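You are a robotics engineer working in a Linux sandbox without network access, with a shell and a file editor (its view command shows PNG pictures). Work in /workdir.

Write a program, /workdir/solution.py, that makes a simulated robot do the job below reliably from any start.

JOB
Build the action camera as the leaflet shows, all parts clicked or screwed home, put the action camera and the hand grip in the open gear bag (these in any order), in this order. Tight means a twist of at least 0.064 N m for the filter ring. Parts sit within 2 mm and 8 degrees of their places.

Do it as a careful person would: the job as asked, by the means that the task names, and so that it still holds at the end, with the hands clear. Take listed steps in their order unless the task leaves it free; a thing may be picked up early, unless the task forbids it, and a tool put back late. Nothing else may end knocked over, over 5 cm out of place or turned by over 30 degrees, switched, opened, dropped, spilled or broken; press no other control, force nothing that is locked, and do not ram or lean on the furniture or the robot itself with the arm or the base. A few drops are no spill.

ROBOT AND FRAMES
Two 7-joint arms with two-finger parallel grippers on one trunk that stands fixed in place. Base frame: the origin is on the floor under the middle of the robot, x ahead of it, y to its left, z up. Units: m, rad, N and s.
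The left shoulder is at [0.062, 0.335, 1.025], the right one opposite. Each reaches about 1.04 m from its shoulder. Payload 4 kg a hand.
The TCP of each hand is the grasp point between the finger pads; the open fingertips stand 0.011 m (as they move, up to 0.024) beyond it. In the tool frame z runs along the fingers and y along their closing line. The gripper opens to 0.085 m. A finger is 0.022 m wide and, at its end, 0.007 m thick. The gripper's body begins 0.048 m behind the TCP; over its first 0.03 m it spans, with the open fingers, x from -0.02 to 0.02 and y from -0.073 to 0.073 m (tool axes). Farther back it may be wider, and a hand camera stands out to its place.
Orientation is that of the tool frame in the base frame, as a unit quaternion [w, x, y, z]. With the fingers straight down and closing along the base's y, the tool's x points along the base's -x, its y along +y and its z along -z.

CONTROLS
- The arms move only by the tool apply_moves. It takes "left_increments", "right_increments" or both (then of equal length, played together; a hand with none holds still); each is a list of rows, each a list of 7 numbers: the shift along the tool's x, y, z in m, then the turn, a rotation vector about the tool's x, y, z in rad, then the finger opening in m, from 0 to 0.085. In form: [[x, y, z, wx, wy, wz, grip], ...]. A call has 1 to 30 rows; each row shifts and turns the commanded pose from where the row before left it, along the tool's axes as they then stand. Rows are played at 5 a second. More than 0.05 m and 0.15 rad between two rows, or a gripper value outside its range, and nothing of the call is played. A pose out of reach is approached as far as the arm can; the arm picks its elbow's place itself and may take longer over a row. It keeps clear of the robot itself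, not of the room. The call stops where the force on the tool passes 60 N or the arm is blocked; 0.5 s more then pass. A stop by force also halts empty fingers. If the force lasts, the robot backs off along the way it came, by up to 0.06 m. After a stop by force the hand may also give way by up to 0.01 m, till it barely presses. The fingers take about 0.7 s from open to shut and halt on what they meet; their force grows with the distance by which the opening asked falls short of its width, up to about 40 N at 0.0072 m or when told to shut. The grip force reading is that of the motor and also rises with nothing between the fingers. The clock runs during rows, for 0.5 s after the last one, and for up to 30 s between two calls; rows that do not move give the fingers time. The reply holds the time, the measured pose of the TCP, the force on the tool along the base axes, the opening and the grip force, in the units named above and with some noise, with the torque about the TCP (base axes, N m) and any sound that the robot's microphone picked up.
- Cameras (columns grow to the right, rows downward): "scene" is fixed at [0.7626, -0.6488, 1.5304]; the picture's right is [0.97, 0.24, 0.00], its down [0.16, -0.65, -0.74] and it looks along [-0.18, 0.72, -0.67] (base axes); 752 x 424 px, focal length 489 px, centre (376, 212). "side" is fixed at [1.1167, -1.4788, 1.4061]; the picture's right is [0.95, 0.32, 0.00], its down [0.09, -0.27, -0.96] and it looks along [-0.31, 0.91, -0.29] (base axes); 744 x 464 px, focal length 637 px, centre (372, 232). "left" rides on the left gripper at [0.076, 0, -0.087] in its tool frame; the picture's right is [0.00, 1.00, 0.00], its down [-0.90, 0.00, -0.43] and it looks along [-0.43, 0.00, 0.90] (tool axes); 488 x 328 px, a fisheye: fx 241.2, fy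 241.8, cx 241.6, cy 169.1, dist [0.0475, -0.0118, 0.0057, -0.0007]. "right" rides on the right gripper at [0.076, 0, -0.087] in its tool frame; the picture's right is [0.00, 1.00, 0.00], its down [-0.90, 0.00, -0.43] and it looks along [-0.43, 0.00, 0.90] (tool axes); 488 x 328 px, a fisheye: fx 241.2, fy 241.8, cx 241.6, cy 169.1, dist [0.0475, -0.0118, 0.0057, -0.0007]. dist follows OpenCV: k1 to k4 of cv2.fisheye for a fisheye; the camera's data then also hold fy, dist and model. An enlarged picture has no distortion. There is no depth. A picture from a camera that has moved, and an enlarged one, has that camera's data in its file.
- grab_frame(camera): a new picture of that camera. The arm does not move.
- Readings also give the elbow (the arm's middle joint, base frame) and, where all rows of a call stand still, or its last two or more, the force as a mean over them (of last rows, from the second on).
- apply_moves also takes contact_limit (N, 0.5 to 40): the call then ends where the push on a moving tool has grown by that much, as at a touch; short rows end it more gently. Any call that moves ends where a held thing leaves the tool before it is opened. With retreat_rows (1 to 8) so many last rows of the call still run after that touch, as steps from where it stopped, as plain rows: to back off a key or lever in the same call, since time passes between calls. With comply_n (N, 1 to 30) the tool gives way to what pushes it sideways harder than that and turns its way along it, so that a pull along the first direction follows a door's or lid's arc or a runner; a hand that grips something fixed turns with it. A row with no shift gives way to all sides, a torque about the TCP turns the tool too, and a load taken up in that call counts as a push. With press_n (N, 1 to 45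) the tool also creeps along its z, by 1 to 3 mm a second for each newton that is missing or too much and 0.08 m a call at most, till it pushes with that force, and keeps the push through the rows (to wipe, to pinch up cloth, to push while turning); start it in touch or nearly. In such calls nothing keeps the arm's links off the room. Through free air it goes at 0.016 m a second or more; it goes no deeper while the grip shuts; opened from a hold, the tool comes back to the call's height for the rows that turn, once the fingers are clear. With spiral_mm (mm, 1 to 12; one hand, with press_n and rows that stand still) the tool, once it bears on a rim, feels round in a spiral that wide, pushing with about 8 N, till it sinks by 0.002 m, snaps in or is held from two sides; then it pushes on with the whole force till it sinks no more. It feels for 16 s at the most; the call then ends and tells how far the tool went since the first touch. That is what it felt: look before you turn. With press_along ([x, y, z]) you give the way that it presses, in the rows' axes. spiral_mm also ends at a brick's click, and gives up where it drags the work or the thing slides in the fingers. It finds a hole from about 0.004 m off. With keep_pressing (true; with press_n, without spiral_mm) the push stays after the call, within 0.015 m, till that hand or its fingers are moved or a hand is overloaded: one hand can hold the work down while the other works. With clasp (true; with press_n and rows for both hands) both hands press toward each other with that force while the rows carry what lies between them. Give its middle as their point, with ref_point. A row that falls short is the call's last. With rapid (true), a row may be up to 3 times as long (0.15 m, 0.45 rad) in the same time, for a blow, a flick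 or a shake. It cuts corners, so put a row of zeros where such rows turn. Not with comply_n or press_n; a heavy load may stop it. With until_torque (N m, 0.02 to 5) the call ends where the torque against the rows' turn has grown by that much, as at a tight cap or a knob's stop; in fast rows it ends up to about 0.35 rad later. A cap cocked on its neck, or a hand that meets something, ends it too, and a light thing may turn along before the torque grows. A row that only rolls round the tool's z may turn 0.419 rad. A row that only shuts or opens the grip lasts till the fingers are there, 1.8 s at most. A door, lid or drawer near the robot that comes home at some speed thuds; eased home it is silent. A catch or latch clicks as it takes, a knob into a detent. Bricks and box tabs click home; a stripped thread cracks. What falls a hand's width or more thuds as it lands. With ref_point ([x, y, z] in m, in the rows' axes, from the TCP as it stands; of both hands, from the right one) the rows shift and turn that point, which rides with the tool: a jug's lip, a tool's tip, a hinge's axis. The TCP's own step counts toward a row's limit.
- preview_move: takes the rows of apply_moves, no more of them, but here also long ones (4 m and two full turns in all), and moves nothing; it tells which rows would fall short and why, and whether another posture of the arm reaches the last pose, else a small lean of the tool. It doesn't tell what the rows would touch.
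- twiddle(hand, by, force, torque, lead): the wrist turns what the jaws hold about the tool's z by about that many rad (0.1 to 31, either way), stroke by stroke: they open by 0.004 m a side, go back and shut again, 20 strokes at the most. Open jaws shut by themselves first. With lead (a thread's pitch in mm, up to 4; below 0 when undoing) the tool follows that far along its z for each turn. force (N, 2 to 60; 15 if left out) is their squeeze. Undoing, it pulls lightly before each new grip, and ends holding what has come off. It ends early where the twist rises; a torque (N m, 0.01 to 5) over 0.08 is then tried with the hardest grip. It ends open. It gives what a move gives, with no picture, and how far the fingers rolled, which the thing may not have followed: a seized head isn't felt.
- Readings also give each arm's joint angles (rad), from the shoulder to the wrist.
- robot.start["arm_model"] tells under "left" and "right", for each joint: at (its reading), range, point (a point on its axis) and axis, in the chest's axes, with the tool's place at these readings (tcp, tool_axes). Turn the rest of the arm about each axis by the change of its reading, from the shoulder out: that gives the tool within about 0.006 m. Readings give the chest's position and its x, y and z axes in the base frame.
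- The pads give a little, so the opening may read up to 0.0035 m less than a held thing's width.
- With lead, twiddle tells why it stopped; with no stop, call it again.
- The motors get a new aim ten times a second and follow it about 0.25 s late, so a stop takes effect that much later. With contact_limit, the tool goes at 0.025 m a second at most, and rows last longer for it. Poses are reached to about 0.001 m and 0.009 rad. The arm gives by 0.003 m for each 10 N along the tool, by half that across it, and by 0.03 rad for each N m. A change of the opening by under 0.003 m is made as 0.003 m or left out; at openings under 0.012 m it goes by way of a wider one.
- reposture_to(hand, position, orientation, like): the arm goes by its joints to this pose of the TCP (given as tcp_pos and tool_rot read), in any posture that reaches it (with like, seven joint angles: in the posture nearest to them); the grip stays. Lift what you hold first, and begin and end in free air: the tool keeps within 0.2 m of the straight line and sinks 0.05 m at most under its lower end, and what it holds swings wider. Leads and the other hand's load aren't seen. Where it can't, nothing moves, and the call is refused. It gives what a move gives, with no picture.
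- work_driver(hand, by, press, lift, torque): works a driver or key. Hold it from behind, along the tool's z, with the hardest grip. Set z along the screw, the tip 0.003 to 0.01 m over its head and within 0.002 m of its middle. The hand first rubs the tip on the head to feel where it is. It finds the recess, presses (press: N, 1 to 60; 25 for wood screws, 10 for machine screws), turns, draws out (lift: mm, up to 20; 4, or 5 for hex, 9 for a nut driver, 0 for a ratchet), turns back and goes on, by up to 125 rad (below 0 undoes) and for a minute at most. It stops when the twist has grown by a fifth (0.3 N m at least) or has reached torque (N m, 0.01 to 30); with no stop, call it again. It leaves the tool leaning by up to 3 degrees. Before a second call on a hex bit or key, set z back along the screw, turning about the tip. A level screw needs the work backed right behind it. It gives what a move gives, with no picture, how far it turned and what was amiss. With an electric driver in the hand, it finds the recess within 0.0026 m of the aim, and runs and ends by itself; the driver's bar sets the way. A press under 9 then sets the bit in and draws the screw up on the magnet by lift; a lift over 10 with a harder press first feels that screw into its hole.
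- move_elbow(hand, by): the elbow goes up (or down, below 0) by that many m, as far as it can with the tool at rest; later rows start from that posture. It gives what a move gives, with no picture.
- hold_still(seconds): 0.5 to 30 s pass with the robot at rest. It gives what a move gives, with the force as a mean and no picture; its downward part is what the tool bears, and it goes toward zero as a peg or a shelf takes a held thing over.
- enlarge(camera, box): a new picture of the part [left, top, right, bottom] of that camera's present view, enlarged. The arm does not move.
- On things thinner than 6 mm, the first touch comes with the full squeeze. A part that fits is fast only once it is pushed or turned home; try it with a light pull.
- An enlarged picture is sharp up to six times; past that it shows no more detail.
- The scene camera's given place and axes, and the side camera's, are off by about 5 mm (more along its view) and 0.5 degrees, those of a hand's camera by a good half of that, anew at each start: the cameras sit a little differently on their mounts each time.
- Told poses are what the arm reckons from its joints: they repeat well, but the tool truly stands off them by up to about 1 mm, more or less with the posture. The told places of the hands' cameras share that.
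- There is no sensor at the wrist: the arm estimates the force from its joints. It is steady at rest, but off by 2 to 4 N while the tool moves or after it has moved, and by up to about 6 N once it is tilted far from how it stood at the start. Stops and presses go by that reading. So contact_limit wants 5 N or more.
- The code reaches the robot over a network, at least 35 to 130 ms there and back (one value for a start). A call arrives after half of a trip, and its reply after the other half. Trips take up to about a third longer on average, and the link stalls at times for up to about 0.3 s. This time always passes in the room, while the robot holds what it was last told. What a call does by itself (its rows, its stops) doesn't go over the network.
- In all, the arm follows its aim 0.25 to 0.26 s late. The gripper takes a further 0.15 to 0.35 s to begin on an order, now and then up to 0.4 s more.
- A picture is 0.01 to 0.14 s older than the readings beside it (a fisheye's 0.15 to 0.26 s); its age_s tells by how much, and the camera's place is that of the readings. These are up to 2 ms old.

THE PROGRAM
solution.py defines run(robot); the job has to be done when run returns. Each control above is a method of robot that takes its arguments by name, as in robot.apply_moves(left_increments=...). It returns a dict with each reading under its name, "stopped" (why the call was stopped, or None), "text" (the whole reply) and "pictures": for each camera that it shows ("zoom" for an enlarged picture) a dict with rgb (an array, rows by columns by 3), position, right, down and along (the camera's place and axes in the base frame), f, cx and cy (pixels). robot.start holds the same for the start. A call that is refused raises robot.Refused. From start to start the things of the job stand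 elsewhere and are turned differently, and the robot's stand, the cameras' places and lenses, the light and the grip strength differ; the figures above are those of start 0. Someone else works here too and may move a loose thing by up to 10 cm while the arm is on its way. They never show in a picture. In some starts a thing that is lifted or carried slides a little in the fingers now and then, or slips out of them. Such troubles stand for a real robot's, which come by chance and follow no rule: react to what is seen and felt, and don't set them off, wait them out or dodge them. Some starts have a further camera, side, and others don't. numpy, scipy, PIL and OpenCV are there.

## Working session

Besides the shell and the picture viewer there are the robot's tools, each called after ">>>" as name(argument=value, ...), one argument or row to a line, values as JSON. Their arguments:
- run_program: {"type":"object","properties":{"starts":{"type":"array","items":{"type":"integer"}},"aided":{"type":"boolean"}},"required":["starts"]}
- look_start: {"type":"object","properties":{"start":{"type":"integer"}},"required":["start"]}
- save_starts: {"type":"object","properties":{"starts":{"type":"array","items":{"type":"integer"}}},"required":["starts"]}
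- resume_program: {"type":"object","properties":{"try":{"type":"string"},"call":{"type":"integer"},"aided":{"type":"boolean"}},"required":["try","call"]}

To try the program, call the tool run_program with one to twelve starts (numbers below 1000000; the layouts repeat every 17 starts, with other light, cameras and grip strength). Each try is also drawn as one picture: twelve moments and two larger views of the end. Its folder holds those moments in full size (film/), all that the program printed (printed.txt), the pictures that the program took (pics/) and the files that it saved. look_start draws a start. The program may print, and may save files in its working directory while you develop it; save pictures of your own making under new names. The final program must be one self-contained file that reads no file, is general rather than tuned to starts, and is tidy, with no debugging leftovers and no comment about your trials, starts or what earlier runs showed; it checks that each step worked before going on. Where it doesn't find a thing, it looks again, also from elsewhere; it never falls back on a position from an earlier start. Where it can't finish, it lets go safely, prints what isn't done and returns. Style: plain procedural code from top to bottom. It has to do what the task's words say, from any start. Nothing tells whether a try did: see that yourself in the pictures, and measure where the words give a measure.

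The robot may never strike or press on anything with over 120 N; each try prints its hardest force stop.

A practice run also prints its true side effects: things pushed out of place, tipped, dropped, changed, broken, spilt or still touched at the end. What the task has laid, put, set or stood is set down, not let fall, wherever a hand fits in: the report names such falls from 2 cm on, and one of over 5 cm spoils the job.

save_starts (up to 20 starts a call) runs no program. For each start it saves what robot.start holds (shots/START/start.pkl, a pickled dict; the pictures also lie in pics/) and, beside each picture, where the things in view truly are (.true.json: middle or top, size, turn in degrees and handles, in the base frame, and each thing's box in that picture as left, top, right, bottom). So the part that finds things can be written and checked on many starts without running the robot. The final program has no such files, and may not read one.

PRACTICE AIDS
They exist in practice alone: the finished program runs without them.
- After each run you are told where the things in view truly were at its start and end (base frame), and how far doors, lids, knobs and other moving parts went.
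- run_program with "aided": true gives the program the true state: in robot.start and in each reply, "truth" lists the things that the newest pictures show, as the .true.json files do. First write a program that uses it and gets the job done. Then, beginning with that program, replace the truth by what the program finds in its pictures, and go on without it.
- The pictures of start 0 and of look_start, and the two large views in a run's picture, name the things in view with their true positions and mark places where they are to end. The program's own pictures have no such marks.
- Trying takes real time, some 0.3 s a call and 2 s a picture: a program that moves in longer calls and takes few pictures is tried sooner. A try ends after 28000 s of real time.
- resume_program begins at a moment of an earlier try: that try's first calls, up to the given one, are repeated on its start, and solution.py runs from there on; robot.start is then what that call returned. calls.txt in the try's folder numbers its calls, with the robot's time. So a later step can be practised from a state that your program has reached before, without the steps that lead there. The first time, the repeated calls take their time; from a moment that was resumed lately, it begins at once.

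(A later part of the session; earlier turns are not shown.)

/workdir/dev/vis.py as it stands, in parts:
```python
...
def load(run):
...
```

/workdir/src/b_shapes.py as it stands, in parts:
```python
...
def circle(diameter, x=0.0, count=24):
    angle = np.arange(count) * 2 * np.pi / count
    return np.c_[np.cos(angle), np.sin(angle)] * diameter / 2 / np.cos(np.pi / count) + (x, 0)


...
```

```bash
cd /workdir; cat dev/ba4.py dev/v1.py dev/v3.py dev/mont.py; cat dev/base1.py dev/t7.py
```

```text
exec(open('/workdir/dev/ba.py').read())
def pads(w,hw,L,T,r,dz,dw,s):
    a=np.linspace(0,np.pi/2,5); c=np.c_[hw-r+r*np.cos(a),-r+r*np.sin(a)]
    out=np.vstack([[(-hw,-L),(hw,-L)],c,(c*(-1,1))[::-1]])
    b=block(out,[0,T-s,T],'dark',1.0); e=b['edges']
    e=e[~((e[:,1]<(-L+0.01)*MM)&(e[:,2]<(T-s-0.01)*MM)&(np.abs(e[:,0])<(hw-0.01)*MM))]
    side=[edge_samples(np.array([x*hw,-L,0]),np.array([x*hw,-L,T]),np.array([x,0,0]),np.array([0,-1,0]),1.0) for x in(1,-1)]
    one=moved(shift(0,w/2+(T+dw)*MM,fingertip(w)+dz*MM)@turn(np.pi/2,0,0),dict(b,edges=np.vstack([e,*side])))
    return joined(one,moved(turn(0,0,np.pi),one))
th=dict(hw=11,L=37.5,T=7.1,r=5,dz=0,dw=0,s=1.6)
GS=[]
for run in RUNS[1:]:
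    R,T=load(run)
    for h in HANDS:
        ps=[dict(r,tool=np.eye(4),free=np.ones((488,488),bool)) for r in R if r['tag']=='pads' and r['hand']==h]
        p=ps[2]; g=np.arange(-8,8.1,1.5)*MM
        st=np.array([shift(NOM[:3,:3]@[x,y,z]) for x in g for y in g for z in(-0.005,0,0.005)])
        Q=search(pads(p['w'],**th),st,[p],0.001,np.array([2,2,4,10,10,10])*MM)[0]
        GS.append(dict(run=run,hand=h,pics=[light(p) for p in ps],mount=inverse(Q)@NOM))
names=list(th); n=len(names); th0=dict(th)
for b in (3,2,2,1.5,1.5,1,1,1,1):
    S=np.diag([1e8 if k in('dz',) else 1.0 for k in names]); gs=np.array([(th0[k]-th[k])*S[i,i] for i,k in enumerate(names)]); back=[]; Q=[];cache={}
    for G in GS:
        H=np.zeros((n+6,n+6)); g=np.zeros(n+6); state['mount'][G['hand']]=G['mount']; G['q']=[]
        for p in G['pics']:
            if p['w'] not in cache: cache[p['w']]=dshape(lambda **k:pads(p['w'],**k),th)
            s,D=cache[p['w']]
            idx,J,o,w,t=raw_terms(s,np.eye(4),img(p),b); G['q'].append(t.mean())
            A=np.c_[np.einsum('kij,ij->ik',D[:,idx],J[:,:3]),-J@adjoint(G['mount'])]; H+=A.T*w@A; g+=A.T*w@o
        L=np.diag(1/np.array([0.004]*3+[0.006]*3)**2); E=inverse(NOM)@G['mount']; H[n:,n:]+=L; g[n:]-=L@np.r_[E[:3,3],rotvec_of(E)]
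        G['sig']=np.sqrt(np.diag(np.linalg.inv(H[n:,n:])))
        K=np.linalg.solve(H[n:,n:],np.c_[H[n:,:n],g[n:]]); S+=H[:n,:n]-H[:n,n:]@K[:,:n]; gs+=g[:n]-H[:n,n:]@K[:,n]; back.append(K)
    d=np.linalg.solve(S,gs)
    for k,v in zip(names,d): th[k]+=v
    for G,K in zip(GS,back): G['mount']=G['mount']@motion(K[:,n]-K[:,:n]@d)
print({k:round(float(v),2) for k,v in th.items()},GS[0]['sig'][:3]*1000,np.degrees(GS[0]['sig'][3:]))
OWN=pickle.load(open('/workdir/dev/own.pkl','rb')); OLD=pickle.load(open('/workdir/dev/mounts.pkl','rb'))
BODY=joined(dict(block(oblong(73.7,47.7,(6.64,4.4)),[0.7,14],'dark'),solids=[]),mark(oblong(3.04,33.05,x=28.97),13.08),
        *[mark(np.array([a,b])*(1,s),14) for s in(1,-1) for a,b in[((-34.13,-13.8),(-16.8,-21.16)),((-16.8,-21.16),(22,-21.16))]],mark(np.array([(-34.13,-13.8),(-34.13,13.8)]),14),
        *[mark(np.array([(x,-20.5),(x,20.5)]),13) for x in(3.2,5.8,22.17,25.08)],mark(np.array([(33.72,-20.5),(33.72,16.5)]),13))
for G in GS:
    E=inverse(NOM)@G['mount']; O=inverse(NOM)@OLD[G['run'],G['hand']]; R,T=load(G['run']); state['mount'][G['hand']]=G['mount']; P=true_pose(T['action camera'])
    print(G['run'][-2:],G['hand'],np.round(G['q'],2),(E[:3,3]*1000).round(1),np.degrees(rotvec_of(E)).round(2),'old',(O[:3,3]*1000).round(1),np.degrees(rotvec_of(O)).round(2))
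    out=[]
    for p in [r for r in R if r['hand']==G['hand'] and r['tag']=='orbit']:
        o,q=fit1(BODY,p['tool']@G['mount']@inverse(p['tool']@NOM)@OWN[p['file']],[p]); out.append(np.r_[(o-P)[:3,3]*1000,np.degrees(rotvec_of(o@inverse(P)))])
    print('      orbit mean',np.mean(out,0).round(2),'sd',np.std(out,0).round(2))
pickle.dump({(G['run'],G['hand']):G['mount'] for G in GS},open('/workdir/dev/padmounts.pkl','wb'))
exec(open('/workdir/dev/vis.py').read())
import time
BODY=joined(prism(oblong(74,48,(6.5,4.3)),0,14,'dark'),mark(oblong(3,33,x=29),14),mark(oblong(2.7,42,x=4.35),14))
def fit1(shape,pose,pics,blurs=(12,12,9,9,6,6,4,4,3,2,2,1.5,1.5,1,1)):
    for b in blurs:
        H=np.diag([1/0.01**2]*3+[1/0.1**2]*3); g=np.zeros(6); T=[]
        for p in pics:
            h,gg,t=edge_terms(shape,pose,p,b); H+=h; g+=gg; T.append(t.mean())
        pose=pose@motion(np.linalg.solve(H,g))
    return pose,np.array(T)
def coarse(shape,pose,p):
    best=None
    for dx in np.arange(-6,7,3):
        for dy in np.arange(-6,7,3):
            P=shift(dx*MM,dy*MM,0)@pose; t=edge_terms(shape,P,p,5)[2].mean()
            if best is None or t>best[0]: best=(t,P)
    return best[1]
def calib(shape,pose,pics,hand,own,blurs=(3,3,2,2,1.5,1.5,1,1,1)):
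    # start from per-picture poses
    from scipy.optimize import least_squares
    pts=np.array([[-.03,-.02,.014],[.03,-.02,.014],[.03,.02,.014],[-.03,.02,.014]])
    obs=[pixels(p,carry(inverse(camera_of(p))@o,pts)) for p,o in zip(pics,own)]
    def res(x):
        M=NOM@motion(x[:6]); P=pose@motion(x[6:])
        return np.concatenate([(pixels(p,carry(inverse(p['tool']@M)@P,pts))-o).ravel() for p,o in zip(pics,obs)]+[x[:3]/0.004,x[3:6]/0.006,[(P[2,3]-pose[2,3])/0.0002]])
    r=least_squares(res,np.zeros(12),x_scale=[.001]*3+[.005]*3+[.001]*3+[.005]*3)
    return r.x,r.fun
if __name__=='__main__':
  ims=[]
  for run in RUNS[1:4]:
    R,T=load(run)
    for h in HANDS:
        pics=[r for r in R if r['hand']==h and (r['tag']=='orbit' or 'action' in r['tag'])]
        P=true_pose(T['action camera']); own=[]
        t0=time.time()
        for p in pics:
            o,q=fit1(BODY,coarse(BODY,P,p),[p]); own.append(o); ims.append(overlay(p,[(BODY,o)]))
            print(h,((o[:3,3]-P[:3,3])*1000).round(1),np.degrees(rotvec_of(o@inverse(P))).round(1),q)
        x,f=calib(BODY,P,pics,h,own); print(x[:3]*1000,np.degrees(x[3:6]),x[6:9]*1000,np.degrees(x[9:]),'rms',f[:-7].std(),time.time()-t0)
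  mont(ims[:8],'/tmp/m.png',4)
exec(open('/workdir/dev/vis.py').read())
import time
from scipy.optimize import least_squares
inner=np.array([(-34.1,-15),(-20,-21.1),(30.5,-21.1),(33.9,-18.5),(33.9,18.5),(30.5,21.1),(-20,21.1),(-34.1,15)])
BODY=joined(block(oblong(74,48,(6.5,4.3)),[0,14],'dark'),mark(oblong(3,33,x=29),14),mark(inner,14),*[mark(np.array([(x,-21),(x,21)]),14) for x in(3,5.7,21.9,24.9)])
def fit1(shape,pose,pics,blurs=(2,1.5,1.5,1,1,1)):
    for b in blurs:
        H=np.diag([1/0.01**2]*3+[1/0.1**2]*3); g=np.zeros(6); T=[]
        for p in pics:
            h,gg,t=edge_terms(shape,pose,p,b); H+=h; g+=gg; T.append(t.mean())
        pose=pose@motion(np.linalg.solve(H,g))
    return pose,np.array(T)
def starts_round(P,r,step):
    g=np.arange(-r,r+1e-6,step); return np.array([shift(x,y,0)@P for x in g for y in g])
def calib(pose,pics,own,zs=0.0002):
    pts=np.array([[-.03,-.02,.014],[.03,-.02,.014],[.03,.02,.014],[-.03,.02,.014]])
    obs=[pixels(p,carry(inverse(camera_of(p))@o,pts)) for p,o in zip(pics,own)]
    def res(x):
        M=NOM@motion(x[:6]); P=pose@motion(x[6:])
        return np.concatenate([(pixels(p,carry(inverse(p['tool']@M)@P,pts))-o).ravel() for p,o in zip(pics,obs)]+[x[:3]/0.004,x[3:6]/0.006,[(P[2,3]-pose[2,3])/zs]])
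    r=least_squares(res,np.zeros(12),x_scale=[.001]*3+[.005]*3+[.001]*3+[.005]*3)
    return r.x,r.fun
if __name__=='__main__':
  ims=[]
  for run in RUNS[1:4]:
    R,T=load(run)
    for h in HANDS:
        pics=[r for r in R if r['hand']==h and (r['tag']=='orbit' or 'action' in r['tag'])]
        P=true_pose(T['action camera']); own=[]
        t0=time.time()
        for p in pics:
            p['free']=np.ones(p['image'].shape[:2],bool)
            c=search(BODY,starts_round(P,0.009,0.0015),[p],0.0015,np.array([3,3,8,30,30,50])*MM)
            o,q=fit1(BODY,c[0],[p]); own.append(o); ims.append(overlay(p,[(BODY,o)]))
            print(h,((o[:3,3]-P[:3,3])*1000).round(1),np.degrees(rotvec_of(o@inverse(P))).round(1),q)
        x,f=calib(P,pics,own); print(x[:3]*1000,np.degrees(x[3:6]),x[6:9]*1000,np.degrees(x[9:]),'rms',f[:-7].std(),time.time()-t0)
  mont(ims[:8],'/tmp/m.png',4)
import sys,cv2,numpy as np,glob
def mont(files,out,cols=4,size=None,label=True):
    ims=[cv2.imread(f) if isinstance(f,str) else f for f in files]
    if size is None: size=(ims[0].shape[1],ims[0].shape[0])
    res=[]
    for f,i in zip(files,ims):
        s=min(size[0]/i.shape[1],size[1]/i.shape[0]); j=cv2.resize(i,None,fx=s,fy=s,interpolation=cv2.INTER_AREA if s<1 else cv2.INTER_CUBIC)
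        k=np.zeros((size[1],size[0],3),np.uint8); k[:j.shape[0],:j.shape[1]]=j[:size[1],:size[0]]
        if label and isinstance(f,str): cv2.putText(k,f.split('/')[-1][:-4],(3,14),0,0.45,(0,255,255),1)
        res.append(k)
    while len(res)%cols: res.append(res[0]*0)
    cv2.imwrite(out,np.vstack([np.hstack(res[i:i+cols]) for i in range(0,len(res),cols)]))
if __name__=='__main__':
    size=tuple(map(int,sys.argv[3].split('x')))
    mont(sys.argv[4:],sys.argv[1],int(sys.argv[2]),size)
import numpy as np, cv2, time, pickle
from scipy.spatial.transform import Rotation as Rot
np.set_printoptions(precision=4,suppress=True,linewidth=200)
S={}; CMD={}; G={}
def note(r):
    if 'left_tcp_pos' in r: S['r']=r
    return r
def pose(h):
    r=S['r']; q=r[h+'_tool_rot']
    return np.array(r[h+'_tcp_pos'],float), Rot.from_quat([q[1],q[2],q[3],q[0]]).as_matrix()
def Rz(a): return Rot.from_rotvec([0,0,a]).as_matrix()
def Ry(a): return Rot.from_rotvec([0,a,0]).as_matrix()
def Rx(a): return Rot.from_rotvec([a,0,0]).as_matrix()
def down(yaw): return Rz(yaw)@np.diag([-1.,1,-1])
def yaw_of(R): return np.arctan2(-R[0,1],R[1,1])
def tip(w): return np.sqrt(0.05715**2-(w/2-0.0055)**2)-0.033
def init(robot):
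    note(robot.start)
    for h in('left','right'): CMD[h]=pose(h); G[h]=min(0.085,S['r'][h+'_gripper_width'])
def rows_to(p0,R0,p1,R1,grip,step=0.04,turn=0.13):
    w=Rot.from_matrix(R0.T@R1).as_rotvec()
    n=int(max(1,np.ceil(np.linalg.norm(p1-p0)/step),np.ceil(np.linalg.norm(w)/turn)))
    out=[];R=R0
    for i in range(n):
        out.append([*(R.T@(p1-p0)/n),*(w/n),grip]); R=R@Rot.from_rotvec(w/n).as_matrix()
    return [[float(v) for v in r] for r in out]
def extra(r):
    return [l for l in r['text'].split('\n') if not l.startswith(('left','right_','chest','time','right joints'))]
def rep(h,tag):
    r=S['r']; p,R=pose(h)
    print(f"{tag}: p={np.round(p*1000,1)} yaw={np.degrees(yaw_of(R)):.1f} F={r[h+'_ft_force']} T={r[h+'_ft_torque']} w={r[h+'_gripper_width']} t={r['time']}",[e[:150] for e in extra(r)])
def move(robot,h,p,R=None,grip=None,step=0.04,turn=0.13,**k):
    p=np.array(p,float)
    if R is None: R=CMD[h][1]
    if grip is not None: G[h]=grip
    rows=rows_to(*CMD[h],p,R,G[h],step,turn)
    for i in range(0,len(rows),30):
        r=note(robot.apply_moves(**{h+'_increments':rows[i:i+30]},**k))
        if r['stopped']: break
    q,Q=pose(h); CMD[h]=(p,R)
    if r['stopped'] or np.linalg.norm(q-p)>0.002:
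        CMD[h]=(q,Q)
        if not k: print('move off',np.round((q-p)*1000,1),r['stopped'],r[h+'_joint angles'])
    return r
def go(robot,h,p,yaw,grip=None,**k):
    "yaw unwrapped in (-5,0.6)"
    y0=yaw_of(CMD[h][1]); y0=(y0-1.1)%(2*np.pi)-2*np.pi+1.1
    p0=CMD[h][0]; n=int(abs(yaw-y0)/2.5)+1
    for i in range(1,n+1): r=move(robot,h,p0+(np.array(p)-p0)*i/n,down(y0+(yaw-y0)*i/n),grip,**k)
    return r
def grip(robot,h,w,n=1):
    G[h]=w
    return note(robot.apply_moves(**{h+'_increments':[[0,0,0,0,0,0,w]]*n}))
def still(robot,h,n,**k):
    return note(robot.apply_moves(**{h+'_increments':[[0,0,0,0,0,0,G[h]]]*n},**k))
def project(c,P):
    d=np.atleast_2d(P)-np.array(c['position']); x=d@np.array(c['right']);y=d@np.array(c['down']);z=d@np.array(c['along'])
    if c.get('model')=='fisheye':
        r=np.hypot(x,y)+1e-12; t=np.arctan2(r,z); k=c['dist']; td=t*(1+k[0]*t**2+k[1]*t**4+k[2]*t**6+k[3]*t**8)
        return np.c_[c['cx']+c['f']*td*x/r,c['cy']+c['fy']*td*y/r]
    return np.c_[c['cx']+c['f']*x/z,c['cy']+c['f']*y/z]
def zoom(robot,h,P,s):
    g=robot.grab_frame(camera=h); cam=g['pictures'][h]
    u=project(cam,P)[0]
    if h in CMD:
        p,R=pose(h); print('   cam in tool',np.round(R.T@(cam['position']-p)*1000,1))
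    H,W=cam['rgb'].shape[:2]; u=np.clip(u,s,[W-s,H-s])
    return robot.enlarge(camera=h,box=[int(u[0]-s),int(u[1]-s),int(u[0]+s),int(u[1]+s)])
SH={'left':np.array([0.062,0.335,1.025]),'right':np.array([0.062,-0.335,1.025])}
def wr(a): return (a+np.pi)%(2*np.pi)-np.pi
def az(h,p): return np.arctan2(p[1]-SH[h][1],p[0]-SH[h][0])
def go(robot,h,p,yaw,grip=None,**k):
    p=np.array(p,float); p0,R0=CMD[h]; y0=yaw_of(R0)
    q7=S['r'][h+'_joint angles'][6]*(1 if h=='right' else -1)
    u0=q7+wr(y0-az(h,p0)-np.pi-q7); u1=wr(yaw-az(h,p)-np.pi)
    dy=u1-u0+az(h,p)-az(h,p0); n=int(abs(dy)/2.5)+1
    for i in range(1,n+1): r=move(robot,h,p0+(p-p0)*i/n,down(y0+dy*i/n),grip,**k)
    return r
def yaw_u(h,p,u): return u+az(h,p)+np.pi
def truth(robot):
    r=robot.grab_frame(camera='scene')
    return {t['name']:t for t in r['truth']}
def show(T,*names):
    for n in names:
        if n in T: print('   TRUE',n,{k:v for k,v in T[n].items() if k not in('name','box','size')})
def best(h,p,yaw):
    u=wr(yaw-az(h,p)-np.pi)
    return yaw if abs(u)<np.pi/2 else yaw+np.pi
def settle(robot,h,p):
    for i in range(3):
        e=p-pose(h)[0]
        if np.linalg.norm(e[:2])<0.0005: break
        c=CMD[h][0]+e*0.8; R=CMD[h][1]; move(robot,h,c); CMD[h]=(c,R)
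    print('settled',(p-pose(h)[0])*1000)
def run(robot):
    robot.start=robot.hold_still(seconds=0.5); init(robot)
    h='right'
    go(robot,h,[0.45,-0.2,0.95],-2.5)
    T=truth(robot)
    for name,w,gz,bx,bz,yaw in [('lens cap',0.036,0.003,-0.0155,0.042,-2.4),('shutter cap',0.014,0.003,0.0205,0.037,-2.4)]:
        B=np.array(T['action camera']['centre']); B[2]=0.749; by=np.radians(T['front cover']['yaw'])
        c=np.array(T[name]['centre'])
        p=np.array([c[0],c[1],T[name]['foot_top_z'][0]+gz+tip(w)])
        go(robot,h,[p[0],p[1],0.87],yaw,w+0.02)
        move(robot,h,p+[0,0,0.025]); settle(robot,h,p+[0,0,0.025]); move(robot,h,CMD[h][0]-[0,0,0.025],step=0.01); grip(robot,h,0.0); rep(h,'gripped '+name)
        move(robot,h,p+[0,0,0.06])
        q=B+Rz(by)@[bx,0,bz+gz+tip(w)]
        go(robot,h,[q[0],q[1],p[2]+0.06],best(h,q,by))
        move(robot,h,q+[0,0,0.004],step=0.01); settle(robot,h,q+[0,0,0.004])
        zoom(robot,h,pose(h)[0]+[0,0,-0.03],60)
        move(robot,h,CMD[h][0]-[0,0,0.03],step=0.002,contact_limit=6)
        rep(h,'touch'); print('   base of part at',(pose(h)[0][2]-gz-tip(w)-0.749)*1000)
        for f in (6,10,15,20,25,32,40,45):
            r=still(robot,h,6,press_n=f)
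            rep(h,'press %d'%f); print('   base of part at',(pose(h)[0][2]-gz-tip(w)-0.749)*1000)
            if 'heard' in r['text']: break
        zoom(robot,h,pose(h)[0]+[0,0,-0.03],60)
        note(robot.apply_moves(**{h+'_increments':[[0,0,-0.00015*f,0,0,0,G[h]]]*3}))
        rep(h,'relax')
        grip(robot,h,w+0.008); CMD[h]=pose(h); move(robot,h,pose(h)[0]+[0,0,0.06]); CMD[h]=pose(h)
        zoom(robot,h,q-[0,0,0.03],60)
        T2=truth(robot); show(T2,'action camera',name); T.update(T2)
    go(robot,h,[0.4,-0.35,1.0],-2.5)
    h='left'
    go(robot,h,[0.6,0.3,1.0],yaw_u(h,[0.6,0.3],2.3),0.085); robot.grab_frame(camera=h)
    pass
    go(robot,h,[0.58,0.28,1.0],yaw_u(h,[0.6,0.3],0.5),0.085); robot.grab_frame(camera=h)
    pass
    zoom(robot,'side',[0.58,0.28,1.1],90)
    zoom(robot,'scene',[0.4,-0.35,1.1],130)
    zoom(robot,'side',[0.4,-0.35,1.1],90)
```

View /workdir/start0/pics/000_scene.png

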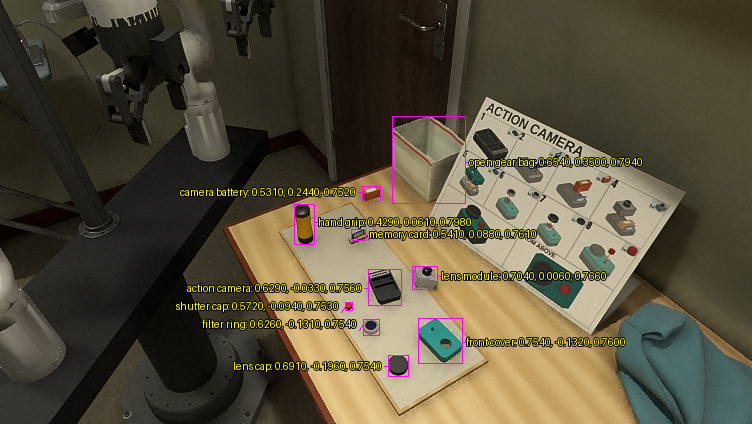

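```bash
cd /workdir; ls shots shots/0 shots/0/pics 2>/dev/null | head -40; cat shots/0/pics/*scene*.true.json | head -150 | tr -d ' \n' | cut -c1-3500
```

```text
shots:
0
1
10
11
12
13
14
15
16
2
3
4
5
6
7
8
9

shots/0:
pics
start.pkl

shots/0/pics:
000_left.json
000_left.png
000_left.true.json
000_right.json
000_right.png
000_right.true.json
000_scene.json
000_scene.png
000_scene.true.json
000_side.json
000_side.png
000_side.true.json
{"time_s":0.0,"things":[{"name":"actioncamera","centre":[0.629,-0.033,0.756],"size":[0.074,0.048,0.014],"yaw":123.0,"tilt":0,"foot_top_z":[0.749,0.763],"box":[368,269,401,305]},{"name":"memorycard","centre":[0.541,0.088,0.761],"size":[0.002,0.032,0.024],"yaw":-45.0,"tilt":0,"foot_top_z":[0.749,0.773],"box":[351,229,365,240]},{"name":"camerabattery","centre":[0.531,0.244,0.752],"size":[0.015,0.041,0.024],"yaw":129.0,"tilt":0,"foot_top_z":[0.74,0.764],"box":[362,186,380,201]},{"name":"lensmodule","centre":[0.704,0.006,0.766],"size":[0.036,0.041,0.036],"yaw":-73.0,"tilt":20,"foot_top_z":[0.74,0.792],"box":[412,266,437,289]},{"name":"frontcover","centre":[0.754,-0.132,0.76],"size":[0.074,0.048,0.022],"yaw":141.0,"tilt":0,"foot_top_z":[0.749,0.771],"box":[418,318,462,363]},{"name":"filterring","centre":[0.626,-0.131,0.754],"size":[0.029,0.029,0.01],"yaw":-45.0,"tilt":0,"foot_top_z":[0.749,0.759],"box":[363,319,379,335]},{"name":"lenscap","centre":[0.691,-0.196,0.754],"size":[0.036,0.036,0.01],"yaw":-45.0,"tilt":0,"foot_top_z":[0.749,0.759],"box":[388,355,408,376]},{"name":"shuttercap","centre":[0.572,-0.094,0.753],"size":[0.014,0.014,0.009],"yaw":-160.0,"tilt":0,"foot_top_z":[0.749,0.758],"box":[345,302,352,310]},{"name":"opengearbag","centre":[0.654,0.35,0.794],"corners":[[0.559,0.368,0.84],[0.672,0.255,0.74],[0.749,0.332,0.74],[0.636,0.445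,0.74]],"top_z":0.865,"box":[392,116,465,203]},{"name":"handgrip","centre":[0.429,0.061,0.798],"size":[0.034,0.034,0.099],"yaw":2.0,"tilt":0,"foot_top_z":[0.749,0.848],"box":[294,204,314,244]}]}
```

```bash
cd /workdir; cat > dev/lay.py <<'E'
import json,glob,numpy as np,cv2
ims=[]
for s in range(17):
    T={}
    for f in glob.glob(f'/workdir/shots/{s}/pics/*.true.json'):
        for t in json.load(open(f))['things']: T[t['name']]=t
    im=np.full((420,330,3),255,'uint8')
    def px(p): return (int(190-(p[1])*380),int(410-(p[0]-0.2)*560*0.68))
    b=T['open gear bag']; cv2.polylines(im,[np.array([px(c) for c in b['corners']])],True,(0,100,200),1)
    yaw=np.radians(T['filter ring']['yaw'] if T['filter ring']['tilt']==0 else 0)
    yaw=np.radians(T['memory card']['yaw']); R=np.array([[np.cos(yaw),-np.sin(yaw)],[np.sin(yaw),np.cos(yaw)]])
    c=np.array(b['centre'][:2])+R@[0.235,-0.31]
    cv2.polylines(im,[np.array([px(c+R@[x*.25,y*.095]) for x,y in[(1,1),(1,-1),(-1,-1),(-1,1)]])],True,(150,150,150),1)
    col={'action camera':(0,0,0),'memory card':(255,0,0),'camera battery':(0,140,255),'lens module':(120,120,120),'front cover':(160,160,0),'filter ring':(200,100,200),'lens cap':(60,60,60),'shutter cap':(0,0,255),'hand grip':(0,200,220)}
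    for n,t in T.items():
        if n not in col: continue
        a=np.radians(t['yaw']); R=np.array([[np.cos(a),-np.sin(a)],[np.sin(a),np.cos(a)]]); sz=t['size']
        if t['tilt']>60 and n=='hand grip': sz=[0.034,0.034]
        if n in('filter ring','lens cap','shutter cap','hand grip'): cv2.circle(im,px(t['centre']),int(sz[0]*190),col[n],-1)
        else: cv2.fillPoly(im,[np.array([px(t['centre'][:2]+R@[x*sz[0]/2,y*sz[1]/2]) for x,y in[(1,1),(1,-1),(-1,-1),(-1,1)]])],col[n])
        if t['tilt']>3: cv2.putText(im,str(t['tilt']),px(t['centre']),0,0.45,(0,0,255),1)
    for sh in((0.062,0.335),(0.062,-0.335)): cv2.circle(im,px(sh),int(0.72*380),(200,255,200),1)
    cv2.putText(im,str(s),(5,130),0,0.7,(0,0,0),2)
    ims.append(im[110:])
    print(s,' '.join(f"{n.split()[-1][:4] if n!='lens cap' and n!='shutter cap' else n[:2]+'cap'}:{t['centre'][0]:.3f},{t['centre'][1]:.3f},{t.get('foot_top_z',[0])[0]:.3f}"+(f"/t{t['tilt']}" if t.get('tilt') else '') for n,t in T.items()))
while len(ims)%6: ims.append(ims[0]*0+255)
cv2.imwrite('/tmp/m.png',np.vstack([np.hstack(ims[i:i+6]) for i in range(0,len(ims),6)]))
E
python3 dev/lay.py
```

```text
0 came:0.629,-0.033,0.749 card:0.541,0.088,0.749 batt:0.531,0.244,0.740 modu:0.704,0.006,0.740/t20 cove:0.754,-0.132,0.749 ring:0.626,-0.131,0.749 lecap:0.691,-0.196,0.749 shcap:0.572,-0.094,0.749 bag:0.654,0.350,0.000 grip:0.429,0.061,0.749
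1 came:0.520,-0.122,0.749 card:0.506,0.053,0.749 batt:0.387,0.132,0.740/t90 modu:0.620,0.025,0.740/t17 cove:0.663,-0.130,0.749 ring:0.590,-0.166,0.749 lecap:0.655,-0.231,0.749 shcap:0.707,-0.180,0.749 bag:0.619,0.315,0.000 grip:0.498,0.207,0.740
2 came:0.362,-0.054,0.749 card:0.445,0.080,0.749 batt:0.392,0.087,0.749 modu:0.476,0.023,0.749 cove:0.417,-0.207,0.749 ring:0.340,-0.175,0.749 lecap:0.413,-0.132,0.749 shcap:0.431,-0.035,0.749 bag:0.710,0.185,0.000 grip:0.550,0.129,0.740 boar:0.400,-0.050,0.740 leaf:0.724,-0.146,0.740
3 came:0.651,-0.074,0.749 card:0.580,0.053,0.749 batt:0.465,0.065,0.749 modu:0.584,-0.001,0.749 cove:0.732,-0.127,0.749 ring:0.663,-0.167,0.749 lecap:0.727,-0.233,0.749 shcap:0.568,-0.093,0.749 bag:0.690,0.315,0.000 grip:0.423,0.126,0.740 boar:0.639,-0.071,0.740
4 came:0.541,-0.101,0.749 card:0.541,0.018,0.749 batt:0.605,0.081,0.740 modu:0.630,-0.029,0.749 cove:0.714,-0.170,0.749 ring:0.626,-0.202,0.749 lecap:0.699,-0.262,0.749 shcap:0.624,-0.091,0.749 bag:0.654,0.280,0.000 grip:0.393,-0.088,0.740 boar:0.601,-0.106,0.740
5 came:0.443,-0.030,0.749 card:0.448,0.079,0.749 batt:0.475,0.127,0.749 modu:0.299,0.032,0.740/t20 cove:0.440,-0.126,0.749 ring:0.360,-0.139,0.749 lecap:0.388,-0.228,0.749 shcap:0.349,-0.081,0.749 bag:0.710,0.185,0.000 grip:0.414,0.190,0.749 boar:0.407,-0.052,0.740 leaf:0.657,-0.135,0.740
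6 came:0.648,-0.139,0.749 card:0.612,0.019,0.749 batt:0.460,0.047,0.739/t21 modu:0.551,-0.096,0.749 cove:0.788,-0.166,0.749 ring:0.700,-0.199,0.749 lecap:0.766,-0.263,0.749 shcap:0.678,-0.068,0.749 bag:0.725,0.280,0.000 grip:0.537,0.049,0.749 boar:0.674,-0.104,0.740
7 came:0.359,0.015,0.749 card:0.445,0.080,0.749 batt:0.566,0.174,0.740 modu:0.493,-0.201,0.749 cove:0.435,-0.175,0.749 ring:0.337,-0.131,0.749 lecap:0.350,-0.227,0.749 shcap:0.415,-0.040,0.749 bag:0.710,0.185,0.000 grip:0.423,0.259,0.737/t90 leaf:0.669,-0.114,0.740 boar:0.400,-0.050,0.740
8 came:0.668,-0.100,0.749 card:0.612,0.018,0.749 batt:0.489,0.052,0.749 modu:0.599,-0.186,0.740/t23 cove:0.785,-0.170,0.749 ring:0.706,-0.173,0.749 lecap:0.762,-0.267,0.749 shcap:0.707,-0.239,0.749 bag:0.725,0.280,0.000 grip:0.474,-0.108,0.740
9 came:0.575,-0.042,0.749 card:0.541,0.018,0.749 batt:0.528,0.128,0.740/t15 modu:0.519,-0.151,0.749 cove:0.714,-0.170,0.749 ring:0.588,-0.180,0.749 lecap:0.691,-0.267,0.749 shcap:0.626,-0.121,0.749 bag:0.654,0.280,0.000 grip:0.524,0.060,0.749 boar:0.601,-0.106,0.740
10 came:0.446,-0.054,0.749 card:0.545,0.080,0.749 batt:0.349,0.092,0.740 modu:0.575,0.020,0.749 cove:0.535,-0.175,0.749 ring:0.475,-0.162,0.749 lecap:0.465,-0.234,0.749 shcap:0.532,-0.045,0.749 bag:0.810,0.185,0.000 grip:0.458,0.221,0.740
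11 came:0.652,-0.044,0.749 card:0.606,0.094,0.749 batt:0.664,0.130,0.740/t90 modu:0.685,0.013,0.749 cove:0.779,-0.093,0.749 ring:0.699,-0.098,0.749 lecap:0.756,-0.190,0.749 shcap:0.747,-0.142,0.749 bag:0.725,0.350,0.000 grip:0.584,0.129,0.749
12 came:0.575,-0.159,0.749 card:0.541,0.018,0.749 batt:0.334,0.013,0.740 modu:0.689,-0.070,0.749 cove:0.753,-0.220,0.749 ring:0.587,-0.041,0.749 lecap:0.691,-0.267,0.749 shcap:0.648,-0.178,0.749 bag:0.654,0.280,0.000 grip:0.435,-0.071,0.749
13 came:0.652,-0.055,0.749 card:0.576,0.053,0.749 batt:0.667,0.124,0.740 modu:0.520,-0.078,0.749 cove:0.750,-0.134,0.749 ring:0.661,-0.166,0.749 lecap:0.726,-0.231,0.749 shcap:0.687,-0.213,0.749 bag:0.690,0.315,0.000 grip:0.457,0.050,0.749
14 came:0.682,-0.066,0.749 card:0.576,0.053,0.749 batt:0.507,0.206,0.740 modu:0.647,0.030,0.749 cove:0.750,-0.134,0.749 ring:0.661,-0.166,0.749 lecap:0.711,-0.219,0.749 shcap:0.620,0.002,0.749 bag:0.690,0.315,0.000 grip:0.520,0.057,0.749 boar:0.636,-0.071,0.740
15 came:0.544,-0.144,0.749 card:0.576,-0.018,0.749 batt:0.419,-0.095,0.740 modu:0.677,-0.116,0.749 cove:0.728,-0.197,0.749 ring:0.661,-0.237,0.749 lecap:0.746,-0.299,0.749 shcap:0.617,-0.127,0.749 bag:0.690,0.244,0.000 grip:0.505,0.107,0.740
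16 came:0.547,-0.073,0.749 card:0.576,0.053,0.749 batt:0.387,-0.012,0.740 modu:0.670,-0.006,0.749 cove:0.718,-0.109,0.749 ring:0.654,-0.179,0.749 lecap:0.726,-0.231,0.749 shcap:0.739,-0.189,0.749 bag:0.690,0.315,0.000 grip:0.412,0.101,0.740
```

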